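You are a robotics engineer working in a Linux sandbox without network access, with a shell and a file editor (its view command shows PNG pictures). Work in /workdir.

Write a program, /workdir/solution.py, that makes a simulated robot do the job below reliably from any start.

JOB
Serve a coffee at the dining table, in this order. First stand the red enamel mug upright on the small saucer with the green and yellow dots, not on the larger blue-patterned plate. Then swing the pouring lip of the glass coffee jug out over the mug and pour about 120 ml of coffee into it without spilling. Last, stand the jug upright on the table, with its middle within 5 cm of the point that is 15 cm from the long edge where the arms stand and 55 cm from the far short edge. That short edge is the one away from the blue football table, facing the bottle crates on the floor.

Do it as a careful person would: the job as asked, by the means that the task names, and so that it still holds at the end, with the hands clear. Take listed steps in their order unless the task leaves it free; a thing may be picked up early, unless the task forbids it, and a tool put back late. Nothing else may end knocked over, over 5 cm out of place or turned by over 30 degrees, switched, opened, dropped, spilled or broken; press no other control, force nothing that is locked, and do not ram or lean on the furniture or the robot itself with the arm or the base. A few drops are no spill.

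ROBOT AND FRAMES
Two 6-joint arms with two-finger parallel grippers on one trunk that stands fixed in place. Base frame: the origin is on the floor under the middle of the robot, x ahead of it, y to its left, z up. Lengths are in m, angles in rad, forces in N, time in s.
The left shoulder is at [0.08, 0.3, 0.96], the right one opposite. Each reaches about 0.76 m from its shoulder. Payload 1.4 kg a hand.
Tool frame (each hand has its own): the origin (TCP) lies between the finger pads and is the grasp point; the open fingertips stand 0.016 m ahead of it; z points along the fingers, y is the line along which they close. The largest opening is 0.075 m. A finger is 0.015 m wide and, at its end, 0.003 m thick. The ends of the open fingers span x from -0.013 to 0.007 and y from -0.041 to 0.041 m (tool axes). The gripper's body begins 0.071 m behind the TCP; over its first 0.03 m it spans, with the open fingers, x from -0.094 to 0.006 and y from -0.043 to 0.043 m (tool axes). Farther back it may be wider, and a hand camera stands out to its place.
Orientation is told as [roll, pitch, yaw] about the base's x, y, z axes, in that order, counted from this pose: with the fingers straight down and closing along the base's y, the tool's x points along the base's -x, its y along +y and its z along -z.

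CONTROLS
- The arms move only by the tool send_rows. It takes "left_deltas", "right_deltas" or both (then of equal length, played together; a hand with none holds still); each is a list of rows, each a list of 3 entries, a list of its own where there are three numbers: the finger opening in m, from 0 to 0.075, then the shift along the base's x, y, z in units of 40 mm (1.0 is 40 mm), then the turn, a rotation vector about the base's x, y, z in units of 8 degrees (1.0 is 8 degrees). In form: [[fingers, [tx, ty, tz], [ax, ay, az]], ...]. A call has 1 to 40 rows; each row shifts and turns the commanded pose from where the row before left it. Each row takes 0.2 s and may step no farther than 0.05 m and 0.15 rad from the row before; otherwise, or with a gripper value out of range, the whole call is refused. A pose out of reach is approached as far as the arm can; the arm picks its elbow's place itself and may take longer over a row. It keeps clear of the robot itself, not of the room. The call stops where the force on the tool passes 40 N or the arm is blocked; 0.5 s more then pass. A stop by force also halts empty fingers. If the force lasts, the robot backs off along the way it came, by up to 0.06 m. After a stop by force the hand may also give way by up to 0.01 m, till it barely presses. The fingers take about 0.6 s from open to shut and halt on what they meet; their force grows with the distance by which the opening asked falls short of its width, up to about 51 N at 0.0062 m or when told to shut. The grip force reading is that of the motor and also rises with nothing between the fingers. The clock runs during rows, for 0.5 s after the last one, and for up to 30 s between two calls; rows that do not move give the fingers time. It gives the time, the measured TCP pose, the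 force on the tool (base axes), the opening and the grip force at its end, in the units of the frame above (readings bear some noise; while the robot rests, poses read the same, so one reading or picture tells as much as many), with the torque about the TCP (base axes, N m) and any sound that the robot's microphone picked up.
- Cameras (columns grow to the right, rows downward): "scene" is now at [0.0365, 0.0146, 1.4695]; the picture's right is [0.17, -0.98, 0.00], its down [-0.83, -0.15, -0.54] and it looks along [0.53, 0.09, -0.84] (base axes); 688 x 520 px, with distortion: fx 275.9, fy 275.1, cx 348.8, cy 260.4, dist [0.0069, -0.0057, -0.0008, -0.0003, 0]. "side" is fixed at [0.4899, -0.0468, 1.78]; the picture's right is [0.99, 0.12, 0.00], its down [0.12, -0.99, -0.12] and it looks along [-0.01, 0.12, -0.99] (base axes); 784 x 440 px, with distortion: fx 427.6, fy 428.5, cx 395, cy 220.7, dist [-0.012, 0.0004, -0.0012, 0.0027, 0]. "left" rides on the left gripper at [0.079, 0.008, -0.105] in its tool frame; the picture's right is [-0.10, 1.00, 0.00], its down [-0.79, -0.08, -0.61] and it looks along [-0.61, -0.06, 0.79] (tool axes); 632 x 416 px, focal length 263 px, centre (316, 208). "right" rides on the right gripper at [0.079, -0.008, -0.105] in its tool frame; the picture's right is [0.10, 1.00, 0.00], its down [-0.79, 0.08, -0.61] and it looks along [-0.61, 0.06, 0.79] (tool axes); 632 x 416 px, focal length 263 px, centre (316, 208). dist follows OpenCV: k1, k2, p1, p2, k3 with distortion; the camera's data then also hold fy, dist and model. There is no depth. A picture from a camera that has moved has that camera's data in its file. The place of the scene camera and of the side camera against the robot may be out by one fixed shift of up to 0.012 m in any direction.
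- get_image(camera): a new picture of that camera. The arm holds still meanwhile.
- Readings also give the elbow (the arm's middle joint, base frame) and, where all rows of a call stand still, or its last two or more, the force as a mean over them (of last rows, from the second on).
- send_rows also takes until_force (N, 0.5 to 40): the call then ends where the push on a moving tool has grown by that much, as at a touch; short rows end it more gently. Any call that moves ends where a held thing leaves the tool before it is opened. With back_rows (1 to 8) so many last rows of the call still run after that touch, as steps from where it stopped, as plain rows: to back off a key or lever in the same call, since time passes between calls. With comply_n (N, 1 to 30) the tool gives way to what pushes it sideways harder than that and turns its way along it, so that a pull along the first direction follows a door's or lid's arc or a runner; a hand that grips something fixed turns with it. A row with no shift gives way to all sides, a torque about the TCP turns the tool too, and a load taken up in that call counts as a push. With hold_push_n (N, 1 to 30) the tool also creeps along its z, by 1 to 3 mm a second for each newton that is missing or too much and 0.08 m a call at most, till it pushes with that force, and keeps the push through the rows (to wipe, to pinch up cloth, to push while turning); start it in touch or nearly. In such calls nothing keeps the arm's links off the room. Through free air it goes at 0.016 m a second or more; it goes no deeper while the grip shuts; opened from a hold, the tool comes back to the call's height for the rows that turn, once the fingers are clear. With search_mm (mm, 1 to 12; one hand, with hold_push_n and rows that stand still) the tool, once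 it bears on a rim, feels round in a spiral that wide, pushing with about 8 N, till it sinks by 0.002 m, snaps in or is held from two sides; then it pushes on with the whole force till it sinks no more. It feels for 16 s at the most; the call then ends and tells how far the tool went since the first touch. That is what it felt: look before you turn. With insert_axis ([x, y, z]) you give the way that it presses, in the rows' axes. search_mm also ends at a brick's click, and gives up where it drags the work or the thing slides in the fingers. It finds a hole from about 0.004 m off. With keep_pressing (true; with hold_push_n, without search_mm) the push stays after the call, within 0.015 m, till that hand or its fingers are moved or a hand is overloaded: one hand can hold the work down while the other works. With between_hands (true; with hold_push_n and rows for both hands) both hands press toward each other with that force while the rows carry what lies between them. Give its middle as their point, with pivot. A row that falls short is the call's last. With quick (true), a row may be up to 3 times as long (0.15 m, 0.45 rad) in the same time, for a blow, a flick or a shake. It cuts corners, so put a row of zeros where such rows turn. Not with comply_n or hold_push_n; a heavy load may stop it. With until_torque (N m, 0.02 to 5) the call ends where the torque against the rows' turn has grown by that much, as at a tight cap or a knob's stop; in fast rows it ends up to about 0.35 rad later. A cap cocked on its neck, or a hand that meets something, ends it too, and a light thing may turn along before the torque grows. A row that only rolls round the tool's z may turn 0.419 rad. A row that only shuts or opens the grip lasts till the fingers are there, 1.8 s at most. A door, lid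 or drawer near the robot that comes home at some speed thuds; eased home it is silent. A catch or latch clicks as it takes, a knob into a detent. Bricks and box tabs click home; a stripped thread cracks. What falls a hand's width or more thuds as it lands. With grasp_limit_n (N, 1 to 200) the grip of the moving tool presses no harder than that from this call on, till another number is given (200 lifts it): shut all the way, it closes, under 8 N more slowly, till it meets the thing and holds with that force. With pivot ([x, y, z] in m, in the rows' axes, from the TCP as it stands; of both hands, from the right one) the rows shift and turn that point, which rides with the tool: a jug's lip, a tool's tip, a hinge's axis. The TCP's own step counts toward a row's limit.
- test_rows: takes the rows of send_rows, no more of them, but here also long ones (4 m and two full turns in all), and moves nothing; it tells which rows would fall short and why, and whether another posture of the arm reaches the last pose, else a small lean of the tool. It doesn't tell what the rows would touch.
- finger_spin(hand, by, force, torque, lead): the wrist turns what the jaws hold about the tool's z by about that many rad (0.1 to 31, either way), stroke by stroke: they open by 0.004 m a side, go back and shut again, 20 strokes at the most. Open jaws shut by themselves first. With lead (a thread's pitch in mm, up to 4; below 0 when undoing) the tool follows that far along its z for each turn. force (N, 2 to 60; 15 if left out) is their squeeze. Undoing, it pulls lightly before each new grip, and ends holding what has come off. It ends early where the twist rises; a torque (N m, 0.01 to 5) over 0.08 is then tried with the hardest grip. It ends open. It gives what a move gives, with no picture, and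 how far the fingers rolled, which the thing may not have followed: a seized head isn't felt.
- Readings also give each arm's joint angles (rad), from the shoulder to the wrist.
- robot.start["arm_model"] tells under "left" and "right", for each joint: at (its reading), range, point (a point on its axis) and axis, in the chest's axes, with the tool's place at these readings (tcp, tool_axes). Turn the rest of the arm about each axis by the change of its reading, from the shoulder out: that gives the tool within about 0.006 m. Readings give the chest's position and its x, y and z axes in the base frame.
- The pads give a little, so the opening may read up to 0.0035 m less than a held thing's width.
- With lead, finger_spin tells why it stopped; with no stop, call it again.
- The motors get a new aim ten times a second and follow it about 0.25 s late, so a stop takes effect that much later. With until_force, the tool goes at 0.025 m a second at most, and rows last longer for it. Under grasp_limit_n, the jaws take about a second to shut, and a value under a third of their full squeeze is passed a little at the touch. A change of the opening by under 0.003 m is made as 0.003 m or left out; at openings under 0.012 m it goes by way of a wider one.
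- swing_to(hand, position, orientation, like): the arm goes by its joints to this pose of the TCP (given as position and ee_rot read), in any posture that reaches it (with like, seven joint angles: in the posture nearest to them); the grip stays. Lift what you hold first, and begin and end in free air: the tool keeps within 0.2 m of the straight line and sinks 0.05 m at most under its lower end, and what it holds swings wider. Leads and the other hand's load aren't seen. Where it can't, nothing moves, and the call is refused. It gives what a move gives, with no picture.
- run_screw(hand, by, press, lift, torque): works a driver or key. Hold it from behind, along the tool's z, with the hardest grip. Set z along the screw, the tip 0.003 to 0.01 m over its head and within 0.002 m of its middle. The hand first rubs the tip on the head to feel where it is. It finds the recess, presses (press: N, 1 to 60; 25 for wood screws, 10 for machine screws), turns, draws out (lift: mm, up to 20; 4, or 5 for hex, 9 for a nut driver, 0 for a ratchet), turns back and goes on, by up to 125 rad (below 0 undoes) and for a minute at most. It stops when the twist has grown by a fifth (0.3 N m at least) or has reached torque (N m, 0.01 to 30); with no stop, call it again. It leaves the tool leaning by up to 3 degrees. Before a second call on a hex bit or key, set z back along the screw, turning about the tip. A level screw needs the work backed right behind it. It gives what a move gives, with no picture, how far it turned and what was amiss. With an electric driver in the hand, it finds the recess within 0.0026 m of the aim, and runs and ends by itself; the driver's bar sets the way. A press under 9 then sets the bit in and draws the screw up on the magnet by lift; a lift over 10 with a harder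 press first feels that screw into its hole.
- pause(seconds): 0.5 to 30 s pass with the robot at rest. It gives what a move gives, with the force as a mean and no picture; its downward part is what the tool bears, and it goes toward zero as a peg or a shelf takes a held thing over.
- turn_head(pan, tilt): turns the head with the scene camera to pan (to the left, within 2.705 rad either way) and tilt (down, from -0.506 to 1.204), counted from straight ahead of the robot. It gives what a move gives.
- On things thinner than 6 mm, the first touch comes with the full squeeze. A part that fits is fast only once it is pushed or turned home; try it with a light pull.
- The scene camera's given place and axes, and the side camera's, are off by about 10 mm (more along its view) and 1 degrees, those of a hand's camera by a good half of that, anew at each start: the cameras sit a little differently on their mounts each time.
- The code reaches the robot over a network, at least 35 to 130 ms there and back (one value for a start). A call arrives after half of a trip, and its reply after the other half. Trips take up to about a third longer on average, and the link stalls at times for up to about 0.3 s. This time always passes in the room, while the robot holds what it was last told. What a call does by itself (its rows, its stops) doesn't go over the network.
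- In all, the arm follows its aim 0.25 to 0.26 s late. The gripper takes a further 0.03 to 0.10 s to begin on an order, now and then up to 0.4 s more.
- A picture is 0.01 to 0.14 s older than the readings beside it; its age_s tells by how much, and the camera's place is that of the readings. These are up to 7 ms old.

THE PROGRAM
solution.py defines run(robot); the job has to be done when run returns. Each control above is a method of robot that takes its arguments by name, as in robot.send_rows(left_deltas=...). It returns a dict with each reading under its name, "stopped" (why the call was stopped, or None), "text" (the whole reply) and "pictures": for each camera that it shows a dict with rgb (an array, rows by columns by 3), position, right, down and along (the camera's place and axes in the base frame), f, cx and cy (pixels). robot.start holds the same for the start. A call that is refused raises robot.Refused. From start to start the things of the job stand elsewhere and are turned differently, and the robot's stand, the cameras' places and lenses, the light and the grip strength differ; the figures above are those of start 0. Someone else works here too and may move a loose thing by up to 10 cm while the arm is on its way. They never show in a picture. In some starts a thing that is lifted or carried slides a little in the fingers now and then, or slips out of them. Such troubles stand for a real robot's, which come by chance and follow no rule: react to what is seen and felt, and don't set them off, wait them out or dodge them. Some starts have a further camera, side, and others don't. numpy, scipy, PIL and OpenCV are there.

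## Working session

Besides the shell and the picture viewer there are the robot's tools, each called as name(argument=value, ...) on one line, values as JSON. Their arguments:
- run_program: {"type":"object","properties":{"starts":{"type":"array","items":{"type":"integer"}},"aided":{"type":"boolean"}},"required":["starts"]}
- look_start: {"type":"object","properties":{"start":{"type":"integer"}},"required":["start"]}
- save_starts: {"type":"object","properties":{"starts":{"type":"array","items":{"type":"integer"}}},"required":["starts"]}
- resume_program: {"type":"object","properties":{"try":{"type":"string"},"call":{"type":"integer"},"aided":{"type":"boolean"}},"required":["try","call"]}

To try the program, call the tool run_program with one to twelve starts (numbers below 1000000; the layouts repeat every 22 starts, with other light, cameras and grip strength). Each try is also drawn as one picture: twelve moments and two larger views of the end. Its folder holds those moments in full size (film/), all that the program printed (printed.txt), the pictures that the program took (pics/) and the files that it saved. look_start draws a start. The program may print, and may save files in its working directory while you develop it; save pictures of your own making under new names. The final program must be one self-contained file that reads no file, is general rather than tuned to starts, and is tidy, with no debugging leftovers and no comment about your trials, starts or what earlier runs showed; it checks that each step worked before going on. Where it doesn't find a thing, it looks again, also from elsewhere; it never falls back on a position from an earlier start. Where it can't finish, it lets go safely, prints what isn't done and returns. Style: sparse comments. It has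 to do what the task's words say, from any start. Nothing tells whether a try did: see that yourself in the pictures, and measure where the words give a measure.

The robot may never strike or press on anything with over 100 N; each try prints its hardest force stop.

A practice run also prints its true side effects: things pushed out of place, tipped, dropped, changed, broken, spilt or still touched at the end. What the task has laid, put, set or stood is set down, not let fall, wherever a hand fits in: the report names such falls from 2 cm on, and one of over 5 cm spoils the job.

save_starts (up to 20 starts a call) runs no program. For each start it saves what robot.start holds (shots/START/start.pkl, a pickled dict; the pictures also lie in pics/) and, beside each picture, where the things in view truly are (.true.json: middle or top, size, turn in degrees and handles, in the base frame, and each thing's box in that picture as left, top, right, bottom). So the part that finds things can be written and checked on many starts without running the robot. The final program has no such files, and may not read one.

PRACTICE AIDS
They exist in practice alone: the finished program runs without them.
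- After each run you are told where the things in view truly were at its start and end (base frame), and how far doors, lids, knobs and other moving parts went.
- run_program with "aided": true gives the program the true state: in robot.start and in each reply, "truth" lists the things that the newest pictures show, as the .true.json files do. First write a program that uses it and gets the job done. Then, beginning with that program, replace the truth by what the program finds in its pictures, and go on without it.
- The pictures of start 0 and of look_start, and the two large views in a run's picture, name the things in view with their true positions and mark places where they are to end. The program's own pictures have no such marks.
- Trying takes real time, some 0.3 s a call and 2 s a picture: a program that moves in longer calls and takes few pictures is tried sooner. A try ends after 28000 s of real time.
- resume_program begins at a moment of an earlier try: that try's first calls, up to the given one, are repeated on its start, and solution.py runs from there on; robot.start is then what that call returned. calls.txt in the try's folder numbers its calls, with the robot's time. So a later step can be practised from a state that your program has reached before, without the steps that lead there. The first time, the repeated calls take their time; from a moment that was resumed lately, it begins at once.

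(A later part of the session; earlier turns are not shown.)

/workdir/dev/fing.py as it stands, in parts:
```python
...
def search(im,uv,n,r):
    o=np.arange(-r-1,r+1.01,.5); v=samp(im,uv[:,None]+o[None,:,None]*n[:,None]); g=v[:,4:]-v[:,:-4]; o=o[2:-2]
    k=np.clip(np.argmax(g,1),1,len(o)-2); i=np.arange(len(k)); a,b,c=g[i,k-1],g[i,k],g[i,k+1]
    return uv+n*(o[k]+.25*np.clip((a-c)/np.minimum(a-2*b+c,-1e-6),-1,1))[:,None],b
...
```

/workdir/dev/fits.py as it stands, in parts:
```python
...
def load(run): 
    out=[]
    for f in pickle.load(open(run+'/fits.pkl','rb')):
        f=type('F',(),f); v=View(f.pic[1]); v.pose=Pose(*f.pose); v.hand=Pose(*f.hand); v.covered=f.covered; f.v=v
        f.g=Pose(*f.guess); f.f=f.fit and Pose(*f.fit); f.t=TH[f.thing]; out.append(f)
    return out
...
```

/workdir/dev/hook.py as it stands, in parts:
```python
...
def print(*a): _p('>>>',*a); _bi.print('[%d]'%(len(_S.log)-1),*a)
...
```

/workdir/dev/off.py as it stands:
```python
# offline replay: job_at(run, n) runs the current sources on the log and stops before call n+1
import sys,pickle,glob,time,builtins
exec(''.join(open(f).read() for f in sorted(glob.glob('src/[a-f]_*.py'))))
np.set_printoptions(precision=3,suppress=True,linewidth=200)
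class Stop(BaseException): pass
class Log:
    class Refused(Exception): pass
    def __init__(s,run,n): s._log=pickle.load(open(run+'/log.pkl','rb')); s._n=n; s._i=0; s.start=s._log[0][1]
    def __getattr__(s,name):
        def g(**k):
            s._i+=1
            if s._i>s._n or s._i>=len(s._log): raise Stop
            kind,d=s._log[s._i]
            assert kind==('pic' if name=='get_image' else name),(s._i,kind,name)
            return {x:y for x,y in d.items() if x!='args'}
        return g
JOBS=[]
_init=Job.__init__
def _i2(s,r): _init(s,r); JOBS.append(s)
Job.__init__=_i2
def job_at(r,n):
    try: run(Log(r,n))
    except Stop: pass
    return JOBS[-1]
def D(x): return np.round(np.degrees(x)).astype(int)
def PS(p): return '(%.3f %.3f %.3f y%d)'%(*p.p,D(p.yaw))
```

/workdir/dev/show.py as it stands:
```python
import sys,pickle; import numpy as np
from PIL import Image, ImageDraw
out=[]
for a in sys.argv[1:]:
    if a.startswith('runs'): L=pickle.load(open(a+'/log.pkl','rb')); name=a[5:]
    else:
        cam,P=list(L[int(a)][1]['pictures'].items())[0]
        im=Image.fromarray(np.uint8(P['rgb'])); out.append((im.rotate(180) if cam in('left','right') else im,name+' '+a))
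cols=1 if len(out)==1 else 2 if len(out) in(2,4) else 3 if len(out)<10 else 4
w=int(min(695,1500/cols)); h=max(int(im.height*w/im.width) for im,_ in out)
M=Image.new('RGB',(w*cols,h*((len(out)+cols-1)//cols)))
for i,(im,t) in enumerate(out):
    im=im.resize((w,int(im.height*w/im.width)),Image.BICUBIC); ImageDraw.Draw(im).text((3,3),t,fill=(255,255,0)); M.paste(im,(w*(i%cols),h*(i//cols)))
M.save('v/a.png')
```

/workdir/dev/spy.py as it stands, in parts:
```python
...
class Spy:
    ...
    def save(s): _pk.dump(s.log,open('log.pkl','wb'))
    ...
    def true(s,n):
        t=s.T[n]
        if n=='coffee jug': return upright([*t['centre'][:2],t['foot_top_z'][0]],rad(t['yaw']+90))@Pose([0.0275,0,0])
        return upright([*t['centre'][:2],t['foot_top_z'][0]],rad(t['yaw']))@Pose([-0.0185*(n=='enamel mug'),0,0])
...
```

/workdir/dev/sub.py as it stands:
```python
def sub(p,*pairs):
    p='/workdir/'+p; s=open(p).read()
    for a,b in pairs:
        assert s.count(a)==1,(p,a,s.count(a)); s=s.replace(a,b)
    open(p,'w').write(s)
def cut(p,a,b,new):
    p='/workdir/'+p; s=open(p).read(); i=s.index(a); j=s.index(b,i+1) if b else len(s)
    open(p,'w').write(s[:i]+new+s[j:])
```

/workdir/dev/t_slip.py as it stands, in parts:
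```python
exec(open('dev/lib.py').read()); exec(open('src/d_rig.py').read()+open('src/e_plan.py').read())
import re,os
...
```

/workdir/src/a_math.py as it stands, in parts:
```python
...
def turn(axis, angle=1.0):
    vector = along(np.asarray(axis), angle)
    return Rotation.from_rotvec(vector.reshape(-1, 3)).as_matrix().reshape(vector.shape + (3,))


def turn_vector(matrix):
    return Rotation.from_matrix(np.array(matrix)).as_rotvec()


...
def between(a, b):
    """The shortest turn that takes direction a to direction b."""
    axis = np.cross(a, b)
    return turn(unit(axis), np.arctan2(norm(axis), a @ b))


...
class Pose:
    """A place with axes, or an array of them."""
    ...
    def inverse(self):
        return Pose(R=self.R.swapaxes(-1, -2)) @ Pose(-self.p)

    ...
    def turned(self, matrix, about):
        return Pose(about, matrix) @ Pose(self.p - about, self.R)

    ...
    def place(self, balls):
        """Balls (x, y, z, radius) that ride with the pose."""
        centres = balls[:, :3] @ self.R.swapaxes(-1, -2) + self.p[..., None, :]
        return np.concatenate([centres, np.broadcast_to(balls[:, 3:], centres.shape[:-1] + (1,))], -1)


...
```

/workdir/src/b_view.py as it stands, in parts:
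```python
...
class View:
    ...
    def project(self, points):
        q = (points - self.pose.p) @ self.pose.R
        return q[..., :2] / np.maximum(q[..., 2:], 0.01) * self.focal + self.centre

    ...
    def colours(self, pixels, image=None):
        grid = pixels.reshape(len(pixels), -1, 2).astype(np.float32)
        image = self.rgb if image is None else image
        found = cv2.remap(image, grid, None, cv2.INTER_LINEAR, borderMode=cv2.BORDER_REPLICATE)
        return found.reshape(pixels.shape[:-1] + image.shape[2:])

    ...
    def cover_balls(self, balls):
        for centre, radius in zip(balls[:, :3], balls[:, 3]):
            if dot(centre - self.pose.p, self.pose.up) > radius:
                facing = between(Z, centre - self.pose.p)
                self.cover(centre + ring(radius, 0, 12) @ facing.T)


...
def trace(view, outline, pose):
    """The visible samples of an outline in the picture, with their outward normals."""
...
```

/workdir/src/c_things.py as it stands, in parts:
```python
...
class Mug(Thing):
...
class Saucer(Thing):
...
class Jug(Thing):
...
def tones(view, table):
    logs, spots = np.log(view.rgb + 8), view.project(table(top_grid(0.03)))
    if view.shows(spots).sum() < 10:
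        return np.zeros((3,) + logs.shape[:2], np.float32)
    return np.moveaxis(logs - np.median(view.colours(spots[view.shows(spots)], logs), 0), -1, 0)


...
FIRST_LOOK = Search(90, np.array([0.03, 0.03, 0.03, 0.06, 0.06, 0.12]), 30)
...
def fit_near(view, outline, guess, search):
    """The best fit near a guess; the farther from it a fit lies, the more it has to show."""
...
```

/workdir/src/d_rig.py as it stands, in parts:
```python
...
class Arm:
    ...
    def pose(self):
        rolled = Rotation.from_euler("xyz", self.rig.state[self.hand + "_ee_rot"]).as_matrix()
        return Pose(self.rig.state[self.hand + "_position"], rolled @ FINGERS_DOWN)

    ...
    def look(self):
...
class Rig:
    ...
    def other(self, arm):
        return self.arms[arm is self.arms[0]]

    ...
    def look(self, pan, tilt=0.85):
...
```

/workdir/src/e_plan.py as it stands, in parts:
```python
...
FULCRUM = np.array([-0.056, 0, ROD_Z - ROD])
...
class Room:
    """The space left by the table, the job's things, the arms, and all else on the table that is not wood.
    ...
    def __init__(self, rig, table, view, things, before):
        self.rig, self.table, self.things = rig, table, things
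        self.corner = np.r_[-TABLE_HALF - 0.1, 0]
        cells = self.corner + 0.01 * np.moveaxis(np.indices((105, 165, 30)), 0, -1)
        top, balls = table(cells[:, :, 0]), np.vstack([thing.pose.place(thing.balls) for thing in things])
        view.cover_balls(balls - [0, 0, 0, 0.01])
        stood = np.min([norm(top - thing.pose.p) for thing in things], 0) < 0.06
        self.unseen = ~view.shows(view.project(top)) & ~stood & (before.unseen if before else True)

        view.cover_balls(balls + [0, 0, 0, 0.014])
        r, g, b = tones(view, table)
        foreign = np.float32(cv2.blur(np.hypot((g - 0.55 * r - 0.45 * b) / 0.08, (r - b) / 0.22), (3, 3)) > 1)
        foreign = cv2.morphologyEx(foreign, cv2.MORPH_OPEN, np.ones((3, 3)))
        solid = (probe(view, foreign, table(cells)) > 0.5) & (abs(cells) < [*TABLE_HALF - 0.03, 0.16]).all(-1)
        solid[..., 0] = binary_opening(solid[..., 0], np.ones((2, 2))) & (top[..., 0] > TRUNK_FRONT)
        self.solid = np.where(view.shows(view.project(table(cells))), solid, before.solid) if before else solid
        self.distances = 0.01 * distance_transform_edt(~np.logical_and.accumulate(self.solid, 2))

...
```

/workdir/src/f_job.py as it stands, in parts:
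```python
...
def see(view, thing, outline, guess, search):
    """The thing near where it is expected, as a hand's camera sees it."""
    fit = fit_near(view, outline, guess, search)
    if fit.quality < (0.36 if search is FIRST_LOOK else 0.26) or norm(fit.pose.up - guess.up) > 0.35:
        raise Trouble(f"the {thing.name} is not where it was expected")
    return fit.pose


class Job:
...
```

View /workdir/v/a.png

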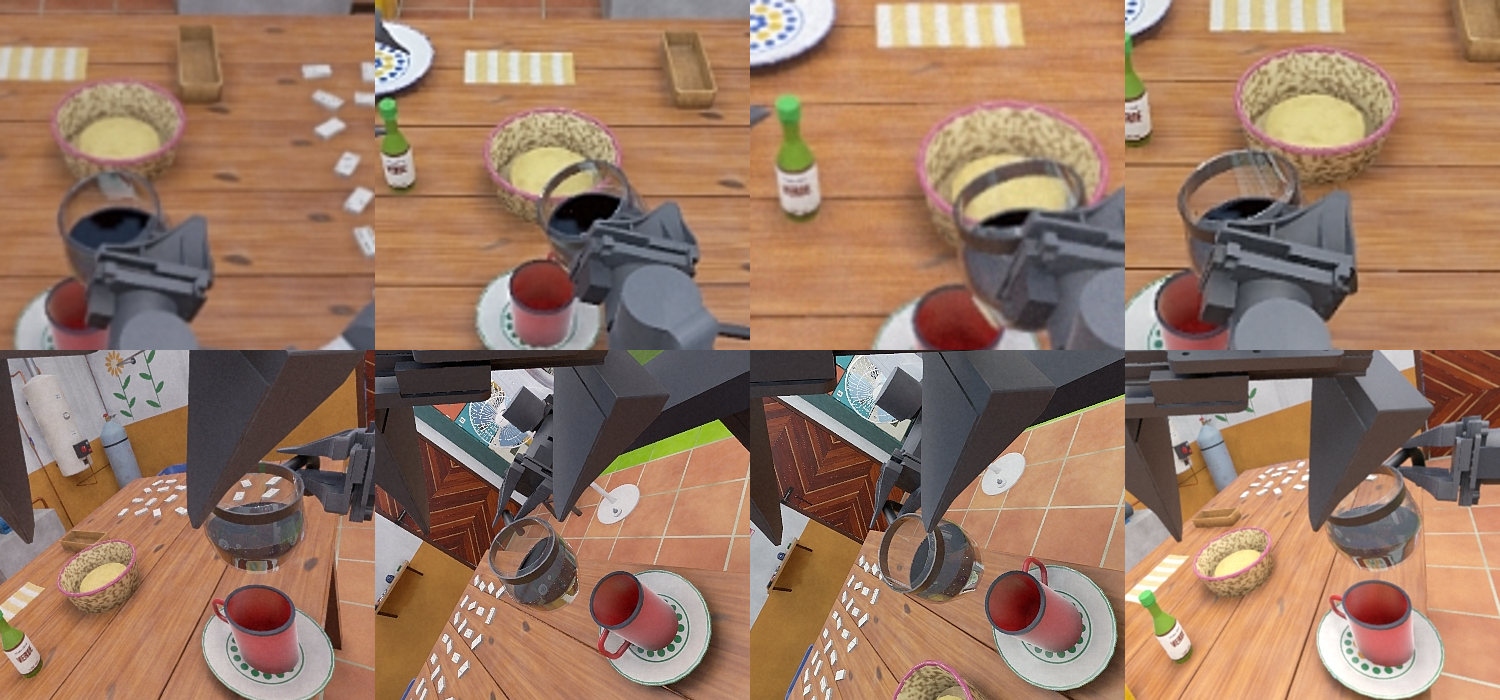

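```bash
cd /workdir && cat > dev/t_slip2.py <<'EOF'
exec(open('dev/off.py').read())
for r,n,x in (('055_start36',77,'056_start36'),('055_start40',112,'057_start40'),('055_start39',108,'058_start39'),('055_start32',155,'059_start32')):
    A=[]
    def pj(s,*a):
        A[:]=a
        if s.rig.robot._i==n-1: raise Stop
        return _pj(s,*a)
    _pj=globals().get('_pj') or Job.put_jug; Job.put_jug=pj
    j=job_at('runs/'+r,n); arm,held,over=A; w=j.rig.other(arm); E=pickle.load(open('runs/'+x+'/extra.pkl','rb'))
    j.rig.picture=lambda c:E[c]['pictures'][c]
    t=[t for t in j.rig.robot._log[n][1]['truth'] if t['name']=='coffee jug'][0]
    view=w.look(); felt=arm.pose@held.inverse; here=(arm.pose+-arm.offset)@arm.twist.inverse@held.inverse
    mug=see(view,j.mug,j.mug.body,j.mug.pose,FIRST_LOOK); view.cover_balls(mug.place(j.mug.balls)); view.pose=view.pose.turned(between(mug.up,Z),mug.p)
    print(r,'true',t['centre'],t['tilt'],'given %.1f'%(arm.given*1e3),'mug tilt',D(mug.tilt))
    for roll in (-0.35,0,0.35):
        t0=time.time(); g=here@Pose().turned(turn(Y,40*arm.given)@turn(X,roll),FULCRUM)
        f=fit_near(view,j.jug.body,g,FIRST_LOOK); new=here.turned(between(here.up,f.pose.up),here(FULCRUM))
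        print('  q%.2f'%f.quality,'tilt',D(f.pose.tilt),'rot',D(turn_vector(here.R.T@new.R)),'dc',np.round(1e3*(new([-0.0275,0,0.0525])-t['centre'])),'%.1fs'%(time.time()-t0))
EOF
python dev/t_slip2.py | grep -v "^the"; cat > dev/t_bias.py <<'EOF'
import re,glob,json,numpy as np
L=json.load(open('dev/layouts.json')); rows=[]
for r in sorted(glob.glob('runs/0[45][0-5]_*')):
    try: T=open(r+'/trace.txt').read()
    except: continue
    k=str(int(r.split('start')[1])%22)
    if k not in L: continue
    m=re.search(r'table \(([-\d.]+) ([-\d.]+)',T); s=re.search(r'saucer\(([-\d.]+) ([-\d.]+).*jug\(([-\d.]+) ([-\d.]+).*goal \[ *([-\d.]+) +([-\d.]+)',T)
    o={h:re.search(r'took \w+ %s.*offset \[ *(-?\d+) +(-?\d+) +(-?\d+)'%h,T) for h in ('left','right')}
    if not all(o.values()): continue
    j=L[k]['coffee jug']; a=np.radians(j['yaw']+90); tb=L[k]['dining table']; y=np.radians(tb['yaw']); R=np.array([[np.cos(y),-np.sin(y)],[np.sin(y),np.cos(y)]])
    v=np.array(s.groups(),float)
    rows.append(np.r_[1e3*(np.array(m.groups(),float)-tb['top'][:2]),1e3*(v[:2]-L[k]['painted saucer']['centre'][:2]),1e3*(v[2:4]-j['centre'][:2]-0.0275*np.array([np.cos(a),np.sin(a)])),1e3*(v[4:]-tb['top'][:2]-R@[-0.27,-0.17]),np.array(o['left'].groups(),float),np.array(o['right'].groups(),float)])
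rows=np.array(rows); np.set_printoptions(precision=0,suppress=True,linewidth=200)
print(len(rows),'table xy, saucer xy, jug xy, goal xy, left xyz, right xyz'); print(rows.mean(0)); print(rows.std(0)); print(abs(rows).max(0))
EOF
python dev/t_bias.py
```

```text
055_start36 true [0.521, 0.004, 0.961] 14 given 6.5 mug tilt 0
  q0.70 tilt 14 rot [-14  17   0] dc [-1.  0.  7.] 0.1s
  q0.47 tilt 3 rot [-1 18  0] dc [-9.  4.  5.] 0.3s
  q0.40 tilt 17 rot [16  9  0] dc [-16.  14.  11.] 0.3s
055_start40 true [0.522, -0.106, 0.955] 24 given 6.7 mug tilt 3
  q0.51 tilt 18 rot [-18  19   0] dc [-3.  9. 13.] 0.4s
  q0.36 tilt 12 rot [-11  21   0] dc [-8. 10. 11.] 0.3s
  q0.31 tilt 21 rot [21 12  0] dc [-23.  25.  18.] 0.4s
055_start39 true [0.503, -0.103, 0.96] 19 given 11.7 mug tilt 3
  q0.60 tilt 19 rot [ 3 36  0] dc [-14. -25.  10.] 0.3s
  q0.50 tilt 15 rot [ 6 31  0] dc [-14. -20.  11.] 0.4s
  q0.43 tilt 20 rot [17 28  0] dc [-20. -15.  14.] 0.4s
055_start32 true [0.518, 0.0, 0.956] 13 given 10.4 mug tilt 1
  q0.61 tilt 15 rot [-2 31  0] dc [-15.   0.   6.] 0.2s
  q0.73 tilt 13 rot [ 0 30  0] dc [-15.   2.   6.] 0.1s
  q0.48 tilt 10 rot [ 9 20  0] dc [-18.  10.  11.] 0.4s
20 table xy, saucer xy, jug xy, goal xy, left xyz, right xyz
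[ 1. -0.  2. -4.  2. -3.  1. -0. -8.  5.  2. -5.  6.  2.]
[14. 17.  9.  8.  9.  8. 14. 17.  9.  8.  5. 11. 11.  6.]
[33. 61. 20. 16. 20. 17. 31. 62. 27. 20. 13. 21. 28. 13.]
```

```bash
cd /workdir && cat > dev/t_goal.py <<'EOF'
import re,glob,json,numpy as np,sys
L=json.load(open('dev/layouts.json')); print(list(L))
for r in sorted(sum((glob.glob('runs/'+a+'_*') for a in sys.argv[1:]),[])):
    T=open(r+'/trace.txt').read(); k=str(int(r.split('start')[1])%22)
    tb=[t for f in glob.glob('shots/%s/pics/*.true.json'%k) for t in (lambda d:d if isinstance(d,list) else d.get('things',[]))(json.load(open(f))) if t['name']=='dining table']
    if not tb: print(r,'?'); continue
    tb=tb[0]; y=np.radians(tb['yaw']); R=np.array([[np.cos(y),-np.sin(y)],[np.sin(y),np.cos(y)]])
    s=re.search(r'goal \[ *([-\d.]+) +([-\d.]+)',T)
    print(r[5:],np.round(1e3*(np.array(s.groups(),float)-tb['top'][:2]-R@[-0.27,-0.17])),re.findall(r'table \((.*)',T))
EOF
python dev/t_goal.py 042 050 053 055; cat dev/t_tab.py
```

```text
['0', '1', '2', '3', '4', '5', '6', '7', '8', '9', '10', '11', '12', '13', '14', '15', '16', '17', '18', '19', '20', '21']
042_start12 [ 2. 14.] ['0.851 -0.135 0.760 y0 t0) q0.46']
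042_start14 [ 2. 26.] ['0.903 0.074 0.760 y0 t0) q0.44']
runs/042_start15 ?
042_start16 [3. 4.] ['0.902 -0.145 0.760 y0 t0) q0.43']
050_start13 [-14.  -5.] ['0.834 -0.203 0.760 y0 t0) q0.44']
050_start17 [20.  8.] ['0.867 -0.188 0.760 y1 t0) q0.44']
runs/050_start18 ?
050_start19 [3. 6.] ['0.802 -0.344 0.760 y0 t0) q0.40']
050_start20 [  9. -21.] ['0.810 -0.222 0.760 y0 t0) q0.42']
050_start21 [-1.  0.] ['0.900 -0.051 0.760 y0 t0) q0.46']
053_start20 [ 12. -20.] ['0.813 -0.222 0.760 y0 t0) q0.43']
053_start22 [16. -6.] ['0.828 0.171 0.760 y45 t0) q0.40']
053_start23 [14. -8.] ['0.914 -0.057 0.760 y0 t0) q0.41']
053_start24 [-2.  7.] ['0.849 -0.144 0.760 y0 t0) q0.47']
053_start25 [10. -5.] ['0.859 -0.153 0.760 y0 t0) q0.44']
053_start26 [-1. -7.] ['0.848 -0.005 0.760 y0 t0) q0.49']
053_start27 [-20.  -7.] ['0.882 -0.059 0.760 y0 t0) q0.43']
053_start28 [ 12. -10.] ['0.863 -0.111 0.760 y0 t0) q0.49']
runs/055_start29 ?
055_start30 [ 6. 13.] ['0.908 -0.140 0.760 y-1 t0) q0.48']
055_start31 [-24.  13.] ['0.877 0.061 0.760 y0 t0) q0.52']
runs/055_start32 ?
055_start33 [ 9. 11.] ['0.745 0.190 0.760 y46 t0) q0.35']
055_start34 [10. -3.] ['0.862 -0.156 0.760 y-1 t0) q0.37']
055_start35 [-14.  -6.] ['0.840 -0.214 0.760 y-2 t0) q0.47']
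055_start36 [10.  2.] ['0.908 0.055 0.760 y1 t0) q0.40']
runs/055_start37 ?
055_start38 [  1. -11.] ['0.902 -0.164 0.760 y0 t0) q0.37']
055_start39 [  7. -22.] ['0.856 -0.220 0.760 y0 t0) q0.42']
runs/055_start40 ?
exec(open('dev/lib.py').read())
ims=[]
for r in ['runs/005_start0']:
    P=pics(r); T=P[-1][3]; t=T['dining table']; TT=upright(t['top'],rad(t['yaw'])); c,p,st,_=P[0]
    v=sview(p,st); s=v.pose; f=find_table(v); print(f.quality,v.pose.p-s.p,np.degrees(turn_vector(v.pose.R@s.R.T)))
    corners = TABLE_HALF * np.array([[-1, -1], [1, -1], [1, 1], [-1, 1], [-1, -1]])
    e=np.vstack([line([*a, 0], [*b, 0], 25)[0] for a, b in zip(corners, corners[1:])])
    v.rgb=v.rgb*(1-0.5*v.covered[...,None])
    ims.append(overlay(v,[(v.project(f.pose(e)),(0,255,0))])[::-1,::-1])
cv2.imwrite('v/a.png',np.vstack(ims))
```

```bash
cd /workdir && sed -i 's|^rows=np.array(rows)|rows=np.array(rows); print([(n,round(x[7])) for n,x in zip(N,rows) if abs(x[7])>25])|; s|; rows=\[\]|; rows=[]; N=[]|; s|    rows.append|    N.append(r); rows.append|' dev/t_bias.py && python dev/t_bias.py | head -1; cat > dev/t_room.py <<'EOF'
exec(open('dev/off.py').read())
import os
def rooms(rs):
    for r in rs:
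        R=[]; old=Room.__init__
        def ini(s,*a): R.append(a); raise Stop
        Room.__init__=ini; job_at(r,30); Room.__init__=old
        rig,table,view,things,_=R[0]
        yield r[5:],table,view,things
if not os.path.exists('/tmp/rooms.pkl'):
    out=[]
    for n,table,view,things in rooms(sorted(glob.glob('runs/05[35]_*')+glob.glob('runs/042_*'))): out.append((n,table,view,[t.pose for t in things]))
    pickle.dump(out,open('/tmp/rooms.pkl','wb'))
ims=[]
for n,table,view,poses in pickle.load(open('/tmp/rooms.pkl','rb')):
    things=Mug(),Saucer(),Jug()
    for t,p in zip(things,poses): t.pose=p
    room=Room(None,table,view,things,None)
    cells=room.corner+0.005*np.moveaxis(np.indices((210,330,1)),0,-1)[:,:,0]
    flat=view.colours(view.project(table(cells))).astype('u1')[::-1,::-1,::-1].copy()
    h=cv2.resize((room.distances==0).sum(2)[::-1,::-1].astype('u1'),(330,210),interpolation=0)
    flat[h>0]=(0.3*flat[h>0]+0.7*cv2.applyColorMap(h*15,cv2.COLORMAP_JET)[h>0]).astype('u1')
    flat=flat[50:195,15:315].copy(); cv2.putText(flat,n[-2:],(2,140),0,0.5,(255,255,255),1); ims.append(flat)
while len(ims)%5: ims.append(0*ims[0])
cv2.imwrite('v/a.png',np.vstack([np.hstack(ims[i:i+5]) for i in range(0,len(ims),5)]))
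EOF
python dev/t_room.py
```

```text
[('runs/055_start40', 62)]
```

View /workdir/v/a.png

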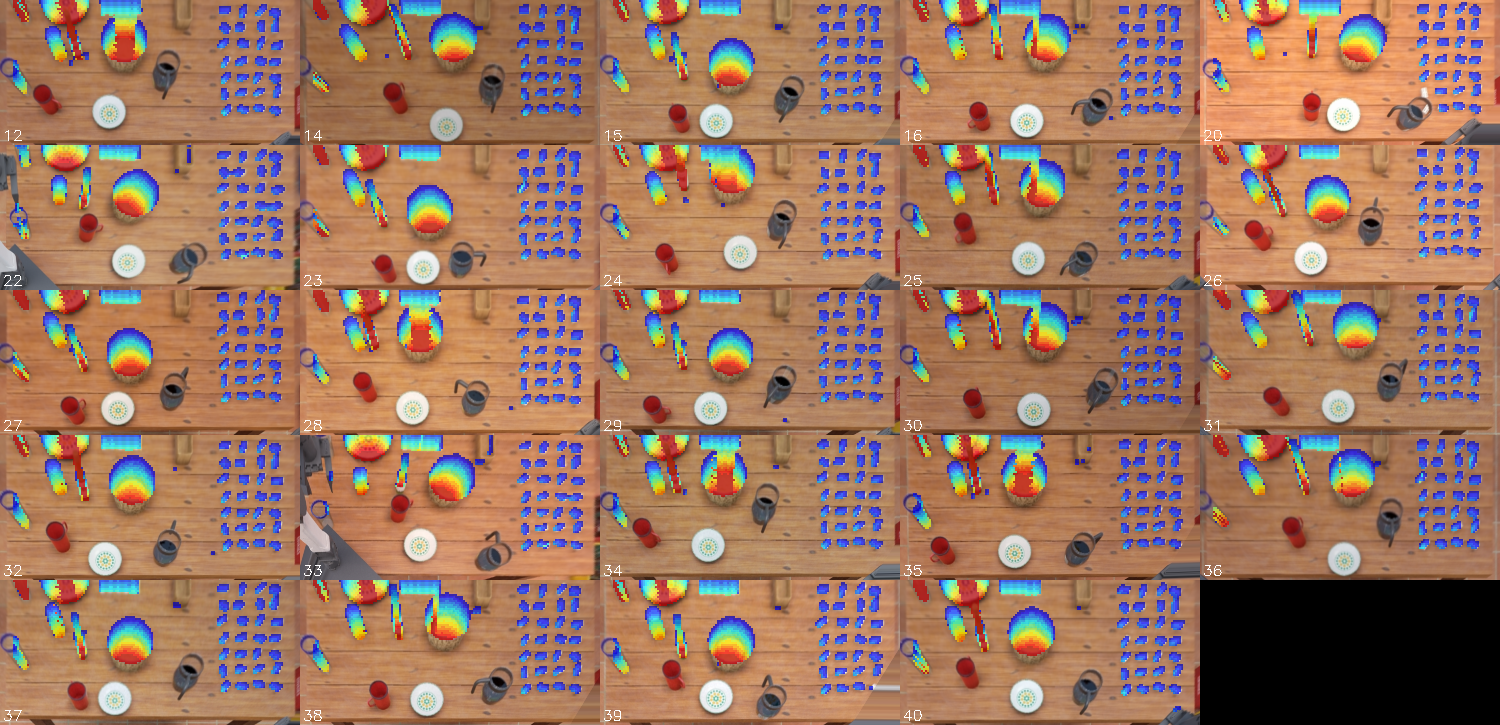

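```bash
cd /workdir && grep -o "table (.*" runs/055_start40/trace.txt; python -c "
import json; print(json.load(open('dev/layouts.json'))['18']['dining table'])"; cat > /tmp/t3.py <<'EOF'
exec(open('dev/off.py').read())
R=pickle.load(open('/tmp/rooms.pkl','rb')); rows=[]
for n,table,view,poses in [R[i] for i in (1,4,8,16,19)]:
    r,g,b=tones(view,table); c=view.project(table(np.array([-0.1,0.1,0]))).astype(int); sl=np.s_[c[1]-50:c[1]+50,c[0]-90:c[0]+90]
    A=(g-0.55*r-0.45*b)/0.08; B=(r-b)/0.22
    rough=abs(cv2.Sobel(g,-1,1,0)/8)
    f=lambda x:cv2.applyColorMap((np.clip(x,0,1)*255).astype('u1'),cv2.COLORMAP_JET)
    rows.append(np.hstack([view.rgb.astype('u1')[...,::-1][sl],f(cv2.blur(A,(3,3))/2+.25)[sl],f(cv2.blur(np.hypot(A,B),(3,3))/2)[sl],f(cv2.medianBlur(rough,5)/0.04)[sl]]))
cv2.imwrite('v/a.png',cv2.resize(np.vstack(rows),None,fx=2,fy=2))
EOF
python /tmp/t3.py
```

```text
table (0.866 -0.139 0.760 y0 t0) q0.43
{'top': [0.85, -0.2, 0.76], 'yaw': 0, 'guess': 1}
```

View /workdir/v/a.png

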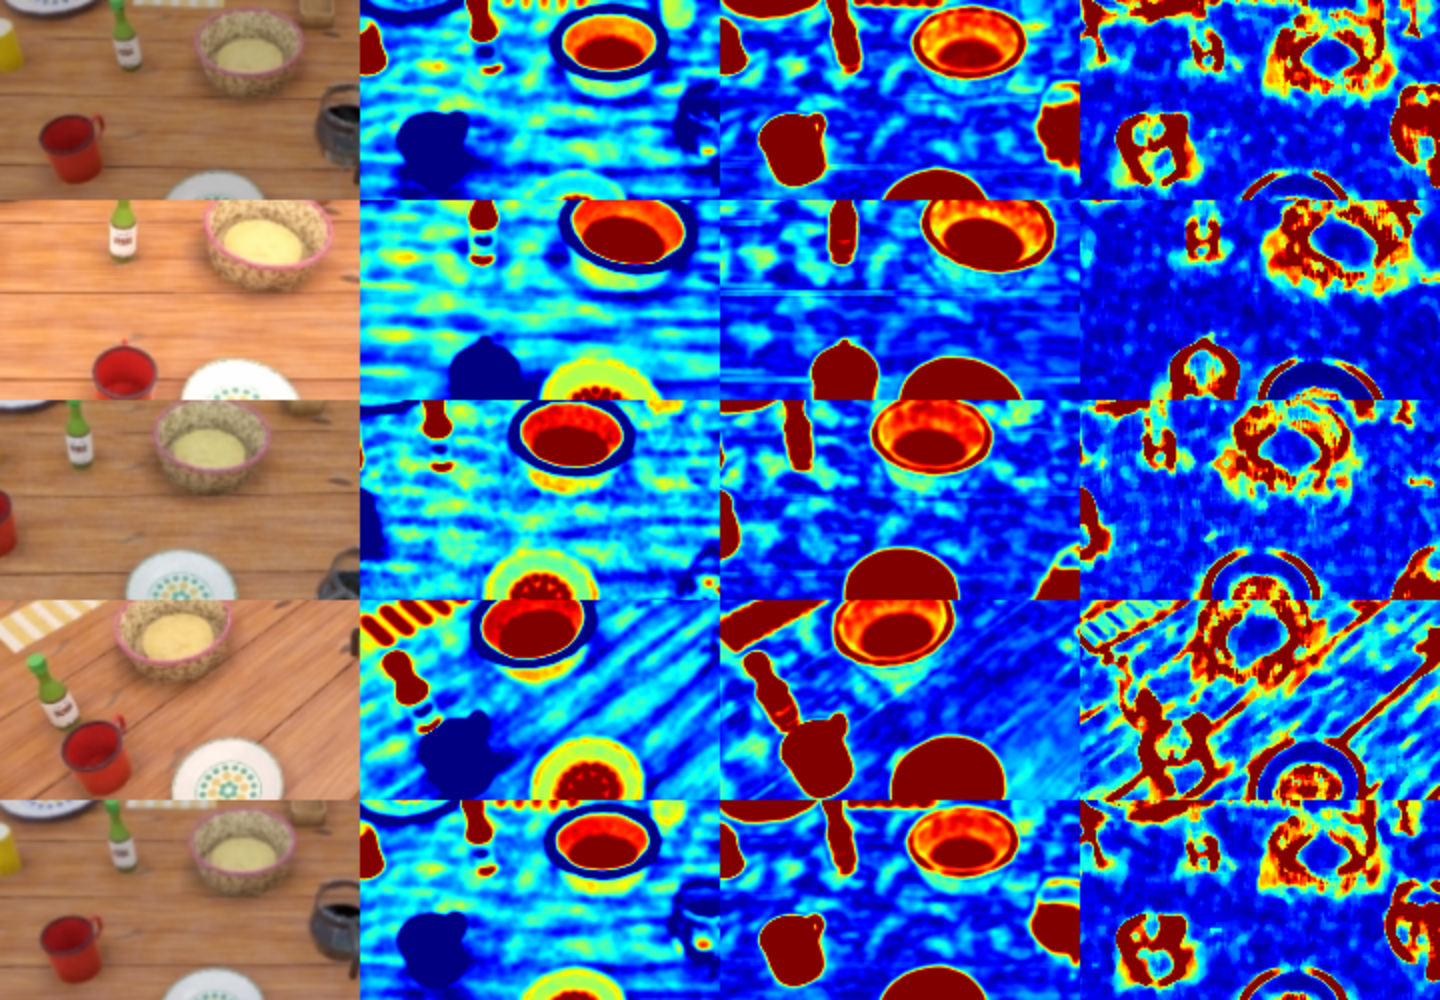

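```bash
cd /workdir && python - <<'EOF'
exec(open('dev/sub.py').read())
sub('src/e_plan.py',
('''        self.solid = np.where(''','''        bowls = binary_opening(solid[..., 7], np.ones((9, 9)))
        solid[bowls, :8] = True
        self.solid = np.where('''))
EOF
python dev/t_room.py; python -c "
from PIL import Image
Image.open('v/a.png').crop((0,145,1500,580)).save('v/a.png')"; grep -v "  see saucer\|  ml " runs/055_start33/trace.txt | sed -n 4,22p | cut -c1-200; grep -v "  see [ms]" runs/055_start32/trace.txt | sed -n '/^\[57/,/^\[115/p' | sed 's/survey.*jug(/jug(/; s/goal.*//'| cut -c1-120
```

```text
[13 10s] survey mug(0.468 0.282 0.760 y-18 t0) saucer(0.434 0.094 0.760 y0 t0) jug(0.616 -0.182 0.760 y-129 t0) goal [ 0.68  -0.123] depth 40.6
[13 10s] shift mug left cost 0.3 dip 50 head -16 -> (0.434 0.094 0.768 y42 t0) True
[15 17s]   see mug q0.65 [-6 -2  2] y-1 t0.7
[19 22s]   see mug q0.61 [0 0 0] y0 t0.8
[22 24s]   see mug q0.57 [0 0 0] y0 t0.8
[26 28s]   see mug q0.53 [ 0 -1  0] y0 t0.8
[28 30s]   see mug q0.44 [-1  1  1] y0 t2.8
[28 30s] took mug left w 0.0053 off [4 3 0] [-2.  1.  0.] offset [-8 -2  2]
[29 36s] carried left w 0.0052 err [0 1 5] [-1. -0.  0.] gap 2 F [-3.3, 4.8, -1.2]
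[31 40s]   see mug q0.53 [ 0  5 -8] y-1 t1.2
[32 42s] !! [('left ', 'row 4 (row 4: the arm would meet the other arm; short by 0.009 m and 0.0 rad)')]
[35 52s] carried left w 0.0362 err [  1  -2 -10] [ 1. -0. -0.] gap 10 F [4.1, -1.5, -0.1]
[35 52s] >>> the left arm fell short with its load
[38 60s] survey mug(0.470 0.278 0.760 y-15 t0) saucer(0.434 0.094 0.760 y0 t0) jug(0.615 -0.182 0.760 y-129 t0) goal [ 0.68  -0.123] depth 40.6
[38 60s] shift mug left cost 0.4 dip 58 head -92 -> (0.434 0.094 0.768 y30 t0) True
[40 67s]   see mug q0.68 [-5 -3  0] y-5 t0.7
[43 70s]   see mug q0.66 [0 0 0] y-1 t0.8
[45 72s]   see mug q0.67 [ 0 -1  0] y1 t0.6
[47 74s]   see mug q0.59 [0 0 0] y0 t0.8
[57 89s] jug(0.652 -0.082 0.760 y111 t0) 
[57 89s] plan right cost 2.4 az 60 dip 0
[59 97s]   see jug q0.53 [  3 -32   1] y-6 t1.8
[62 100s]   see jug q0.52 [ 1 -1  1] y1 t2.1
[66 104s]   see jug q0.47 [ 2 -2  4] y0 t1.9
[69 107s]   see jug q0.45 [ 7 -2  2] y0 t1.9
[71 109s]   see jug q0.28 [ 0  3 -2] y0 t1.8
[71 109s] >>> the grip on the jug is not sound
[75 119s] jug(0.655 -0.086 0.760 y126 t0) 
[75 119s] plan right cost 2.4 az 60 dip 0
[77 127s]   see jug q0.52 [13 -8  4] y-5 t1.3
[80 130s]   see jug q0.44 [-1 -7  1] y0 t1.6
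[84 134s]   see jug q0.36 [ -1  12 -23] y-3 t6.5
[84 134s] >>> the jug has shifted
[87 143s] jug(0.660 -0.088 0.760 y135 t0) 
[87 143s] plan right cost 2.4 az 60 dip 0
[89 151s]   see jug q0.41 [53 -9  8] y-4 t1.3
[93 156s]   see FAIL jug q0.24
[93 156s] >>> the jug is not where it was expected
[96 165s] jug(0.661 -0.090 0.760 y123 t0) 
[96 165s] plan right cost 2.4 az 60 dip 0
[96 165s] shift jug right cost 5.5 dip 41 head 54 -> (0.659 -0.066 0.760 y91 t0) False
[98 172s]   see jug q0.67 [ -4  -7 -11] y2 t2.6
[101 176s]   see jug q0.67 [0 0 2] y1 t2.6
[105 179s]   see jug q0.65 [3 0 0] y-1 t2.2
[109 182s]   see jug q0.55 [0 0 0] y-1 t2.6
[111 185s]   see jug q0.44 [-3 -4  1] y-1 t2.0
[111 185s] took jug right w 0.0072 off [-2 -6  0] [-1.  1.  1.] offset [ -3 -10  -8]
[114 195s] carried right w 0.0364 err [ 3  0 -6] [ 0.  0. -0.] gap 7 F [6.8, 2.3, -0.6]
[116 200s] jug(0.652 -0.069 0.760 y84 t0) 
[116 200s] plan right cost 2.4 az 60 dip 0
[116 200s] shift jug right cost 4.9 dip 41 head 45 -> (0.682 -0.098 0.760 y74 t0) False
[118 207s]   see jug q0.70 [ -4  -8 -12] y0 t2.6
[122 212s]   see jug q0.70 [0 0 3] y0 t2.9
[126 215s]   see jug q0.63 [4 0 0] y-1 t2.6
[130 219s]   see jug q0.50 [3 3 2] y-1 t1.0
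[132 221s]   see jug q0.51 [-3 -1  1] y0 t0.4
[132 221s] took jug right w 0.0076 off [ 1 -7 -1] [1. 2. 1.] offset [-1 -6 -6]
[135 231s] carried right w 0.0356 err [ 2  0 -7] [ 0.  0. -0.] gap 8 F [6.7, 2.6, 0.5]
[137 235s] jug(0.679 -0.091 0.760 y69 t0) 
[137 235s] plan right cost 2.4 az 60 dip 0
[139 243s]   see jug q0.60 [  6  -5 -23] y0 t5.0
[143 247s]   see jug q0.61 [ 1 -2  4] y-1 t4.4
[146 250s]   see jug q0.50 [0 0 1] y0 t4.4
[150 254s]   see jug q0.45 [ 0 -3  0] y1 t5.3
[152 256s]   see jug q0.41 [3 4 5] y0 t2.7
[152 256s] took jug right w 0.0148 off [4 5 0] [-1.  1. -1.] offset [ 11  -7 -13]
[153 263s] carried right w 0.0252 err [ 3 -2  3] [ 2. -1. -0.] gap 55 F [1.4, 1.6, -8.0]
[155 267s] in hand q0.24 w 0.0252 [-2  0 -6] [  0. -24.   0.]
[160 284s] carried right w 0.036 err [  2  -4 -14] [-2.  3.  0.] gap 15 F [4.0, 2.5, -4.2]
[160 284s] >>> the load has slipped in the right hand
[162 289s] jug(0.702 -0.104 0.760 y30 t0) 
[162 289s] plan right cost 3.0 az 60 dip 0
[162 289s] shift jug right cost 9.2 dip 41 head 31 -> (0.679 -0.103 0.760 y54 t0) False
[164 296s]   see jug q0.72 [ -6  -9 -11] y1 t2.9
[168 301s]   see jug q0.71 [3 0 3] y0 t2.9
[172 305s]   see jug q0.58 [3 2 1] y0 t2.7
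[176 309s]   see jug q0.42 [-5 -1  0] y-1 t2.4
[178 310s]   see FAIL jug q0.25
[178 310s] >>> the jug is not where it was expected
[182 319s] jug(0.693 -0.104 0.760 y24 t0) 
[182 319s] plan right cost 3.0 az 60 dip 0
[182 319s] shift jug right cost 9.1 dip 41 head 25 -> (0.670 -0.072 0.760 y61 t0) False
[184 327s]   see jug q0.71 [ -5  -9 -11] y1 t3.2
[187 330s]   see jug q0.71 [2 1 2] y0 t3.2
[191 334s]   see jug q0.59 [2 1 1] y-1 t3.0
[195 337s]   see jug q0.47 [1 2 0] y-1 t3.4
[197 339s]   see jug q0.37 [-1 -1  3] y-2 t1.9
[197 339s] took jug right w 0.0076 off [ 5 -5 -2] [1. 2. 2.] offset [-1 -7 -5]
[200 350s] carried right w 0.0356 err [ 2  1 -8] [-0.  0. -0.] gap 8 F [7.7, 1.5, 0.8]
[202 355s] jug(0.659 -0.073 0.760 y54 t0) 
[202 355s] plan right cost 3.0 az 60 dip 0
[204 363s]   see jug q0.56 [  6  -5 -21] y-1 t5.5
[208 368s]   see jug q0.57 [ 0 -3  4] y-1 t4.7
[211 371s]   see jug q0.45 [ 0  1 -1] y-2 t5.5
[215 374s]   see jug q0.45 [ 7 -2  0] y0 t5.7
[217 376s]   see jug q0.36 [-2  0  5] y3 t3.4
[217 376s] took jug right w 0.0148 off [4 9 0] [-0.  1. -3.] offset [ 12  -9 -12]
[218 383s] carried right w 0.0252 err [ 2 -1  7] [ 3. -2. -1.] gap 49 F [5.9, 5.8, -10.7]
[220 387s] in hand q0.20 w 0.0252 [-2  0 -6] [  0. -24.   0.]
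[225 404s] carried right w 0.036 err [ 0 -4 -9] [-0.  1.  0.] gap 10 F [3.5, 1.9, -3.5]
[225 404s] >>> the load has slipped in the right hand
[227 410s] jug(0.706 -0.124 0.760 y30 t0) 
[227 410s] plan right cost 3.5 az 60 dip 0
[229 418s]   see jug q0.56 [  3  -5 -16] y0 t5.5
[233 423s]   see jug q0.56 [ 1 -3  2] y-1 t5.2
[237 427s]   see jug q0.46 [0 0 2] y0 t3.6
[240 429s]   see jug q0.40 [ 2 -2 -3] y0 t5.5
[242 431s]   see jug q0.39 [-6  2  4] y1 t5.9
[242 431s] took jug right w 0.0148 off [ 1  3 -2] [-2. -4. -1.] offset [ -1  -7 -11]
[243 438s] carried right w 0.0148 err [ 3 -1  6] [ 1. -1. -0.] gap 51 F [2.5, 2.9, -7.1]
[246 446s] in hand q0.31 w 0.0144 [0 0 0] [0. 0. 0.]
[247 446s]   ml 0.0
[247 446s]   lip q0.61 [  8  -9 117] tilt 25.8 guess 29.5 true [ 11  -9 120] tilt 25
[251 450s]   ml 0.0
[251 450s]   lip q0.59 [-2 -2 75] tilt 46.0 guess 46.8 true [ 0 -2 76] tilt 46
[255 451s]   ml 0.0
[255 451s]   lip q0.58 [-2 -2 75] tilt 45.9 guess 45.3 true [ 1 -1 75] tilt 46
[259 453s]   ml 0.0
[259 453s]   lip q0.62 [-5 -8 62] tilt 47.7 guess 47.7 true [-1 -5 65] tilt 47
[261 453s] dose 75 had 0.0 onset 59.1 rest 47.8 felt 51.6 seen 47.7 true 47 w 0.0144 gap 32
[263 458s]   ml 78.7
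[263 458s]   lip q0.62 [-6 -4 55] tilt 49.7 guess 48.8 true [-4 -4 54] tilt 49
[267 460s]   ml 77.0
[267 460s]   lip q0.64 [-5 -5 61] tilt 54.1 guess 53.9 true [-2 -5 60] tilt 53
[269 460s] dose 44.0 had 77.0 onset 65.3 rest 53.3 felt 56.9 seen 54.1 true 53 w 0.0144 gap 37
[271 464s]   ml 113.8
[272 464s] in hand q0.28 w 0.0144 [0 0 0] [0. 0. 0.]
[277 488s] carried right w 0.0364 err [  0  -1 -11] [ 1.  1. -0.] gap 11 F [4.4, 0.0, -5.3]
[279 494s] jug(0.724 -0.295 0.760 y75 t0) 
[279 494s] shift jug right cost 4.5 dip 41 head 6 -> (0.638 -0.294 0.760 y75 t0) True
[281 500s]   see jug q0.62 [-10  -1 -10] y2 t3.2
[285 505s]   see jug q0.68 [ 4 -2  1] y0 t3.2
[289 508s]   see jug q0.67 [4 0 0] y-2 t3.1
[293 512s]   see jug q0.64 [4 0 1] y0 t2.9
[295 514s]   see jug q0.57 [-2  4  1] y0 t2.3
[295 514s] took jug right w 0.0064 off [-4 -5  7] [-1.  2. -1.] offset [-1  1 -7]
[298 524s] carried right w 0.0364 err [ 3 -1 -4] [-0. -0. -0.] gap 5 F [4.7, 0.1, 0.1]
[300 528s] jug(0.626 -0.291 0.760 y69 t0) 
[300 528s] >>> END cpu 53 ml [0, 77] 114
```

View /workdir/v/a.png

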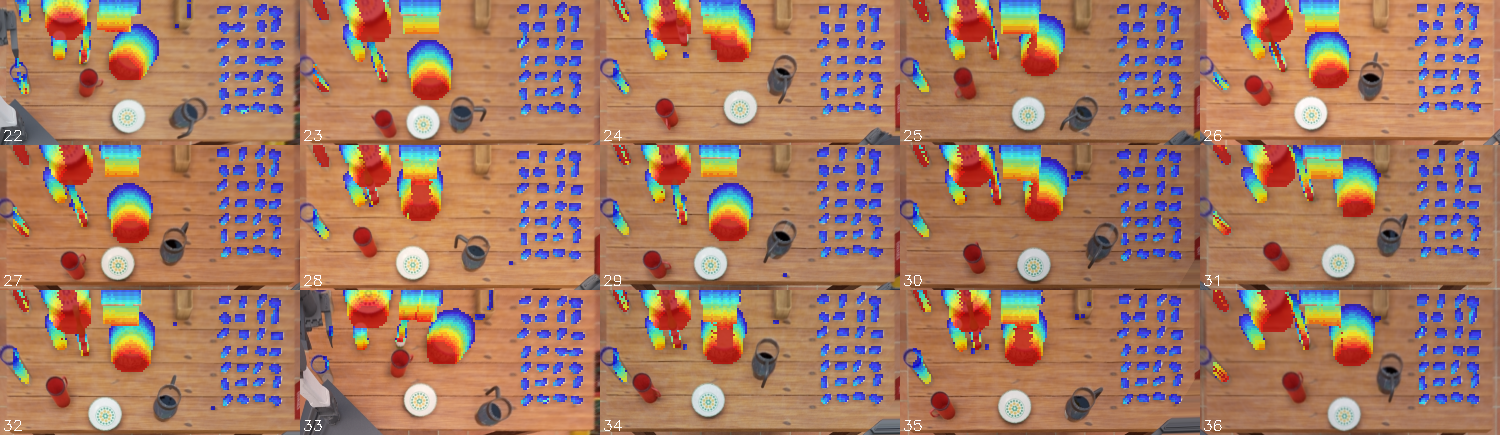

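```bash
cd /workdir && python dev/show.py runs/055_start32 62 69 71 80 84 93; python - <<'EOF'
import pickle
L=pickle.load(open('runs/055_start32/log.pkl','rb'))
for i in list(range(58,74))+list(range(81,86)):
    k,d=L[i]; t=[x for x in d.get('truth') or [] if x['name']=='coffee jug']
    if k!='pic' and 'right_deltas' in d['args']: print(i,d.get('right_position'),d.get('right_joint angles')[3:],d.get('right_width'),d.get('right_contact_force'),t and (t[0]['centre'],t[0]['yaw']+90,t[0]['tilt']))
EOF
```

```text
58 [0.6285, -0.1977, 0.8572] [1.915, -1.401, 0.757, -1.569] 0.03 [0.6, -0.7, 0.5] ([0.661, -0.112, 0.812], 113.0, 0)
60 [0.6515, -0.1959, 0.858] [1.841, -1.309, 0.878, -1.578] 0.03 [-3.4, -1.0, 2.6] ([0.661, -0.112, 0.812], 113.0, 0)
61 [0.6533, -0.1967, 0.8568] [1.836, -1.299, 0.888, -1.578] 0.03 [-2.5, -0.7, 1.6] ([0.661, -0.112, 0.812], 113.0, 0)
63 [0.6829, -0.1864, 0.8588] [1.676, -1.166, 0.897, -1.588] 0.03 [-3.1, -1.2, 2.8] ([0.661, -0.112, 0.812], 113.0, 0)
64 [0.6847, -0.1865, 0.859] [1.66, -1.169, 0.887, -1.597] 0.0296 [-7.3, 0.5, 6.1] ([0.662, -0.112, 0.812], 113.0, 0)
65 [0.6845, -0.1858, 0.8592] [1.662, -1.171, 0.887, -1.59] 0.0296 [-0.7, 0.7, 1.5] ([0.662, -0.112, 0.812], 113.0, 0)
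67 [0.6997, -0.183, 0.8612] [1.569, -1.112, 0.883, -1.59] 0.0296 [-5.0, -1.1, 0.4] ([0.668, -0.112, 0.812], 121.0, 0)
68 [0.7028, -0.1823, 0.8609] [1.55, -1.096, 0.883, -1.581] 0.0296 [-6.5, -1.6, 3.7] ([0.669, -0.112, 0.812], 122.0, 0)
70 [0.7025, -0.1804, 0.859] [1.55, -1.089, 0.883, -1.581] 0.0 [-5.0, -0.4, 3.4] ([0.669, -0.112, 0.812], 122.0, 0)
72 [0.7046, -0.1802, 0.8659] [1.539, -1.1, 0.881, -1.583] 0.036 [-0.8, -0.6, 0.9] ([0.67, -0.113, 0.812], 124.0, 0)
73 [0.6278, -0.2222, 0.8469] [1.955, -1.319, 0.787, -1.583] 0.036 [3.3, 0.4, -3.4] ([0.67, -0.113, 0.812], 124.0, 0)
81 [0.711, -0.1679, 0.8611] [1.333, -0.991, 0.595, -1.578] 0.0304 [-7.1, 0.2, 2.8] ([0.677, -0.112, 0.812], 133.0, 0)
82 [0.7129, -0.1662, 0.8604] [1.33, -0.983, 0.616, -1.59] 0.0304 [-3.6, -1.6, 1.8] ([0.678, -0.111, 0.812], 134.0, 0)
83 [0.7113, -0.1639, 0.8551] [1.33, -0.965, 0.607, -1.576] 0.0308 [-5.0, -0.7, 3.1] ([0.678, -0.111, 0.812], 134.0, 0)
85 [0.6483, -0.2203, 0.8443] [1.705, -1.159, 0.478, -1.583] 0.0308 [4.0, 0.7, -4.9] ([0.678, -0.111, 0.812], 134.0, 0)
```

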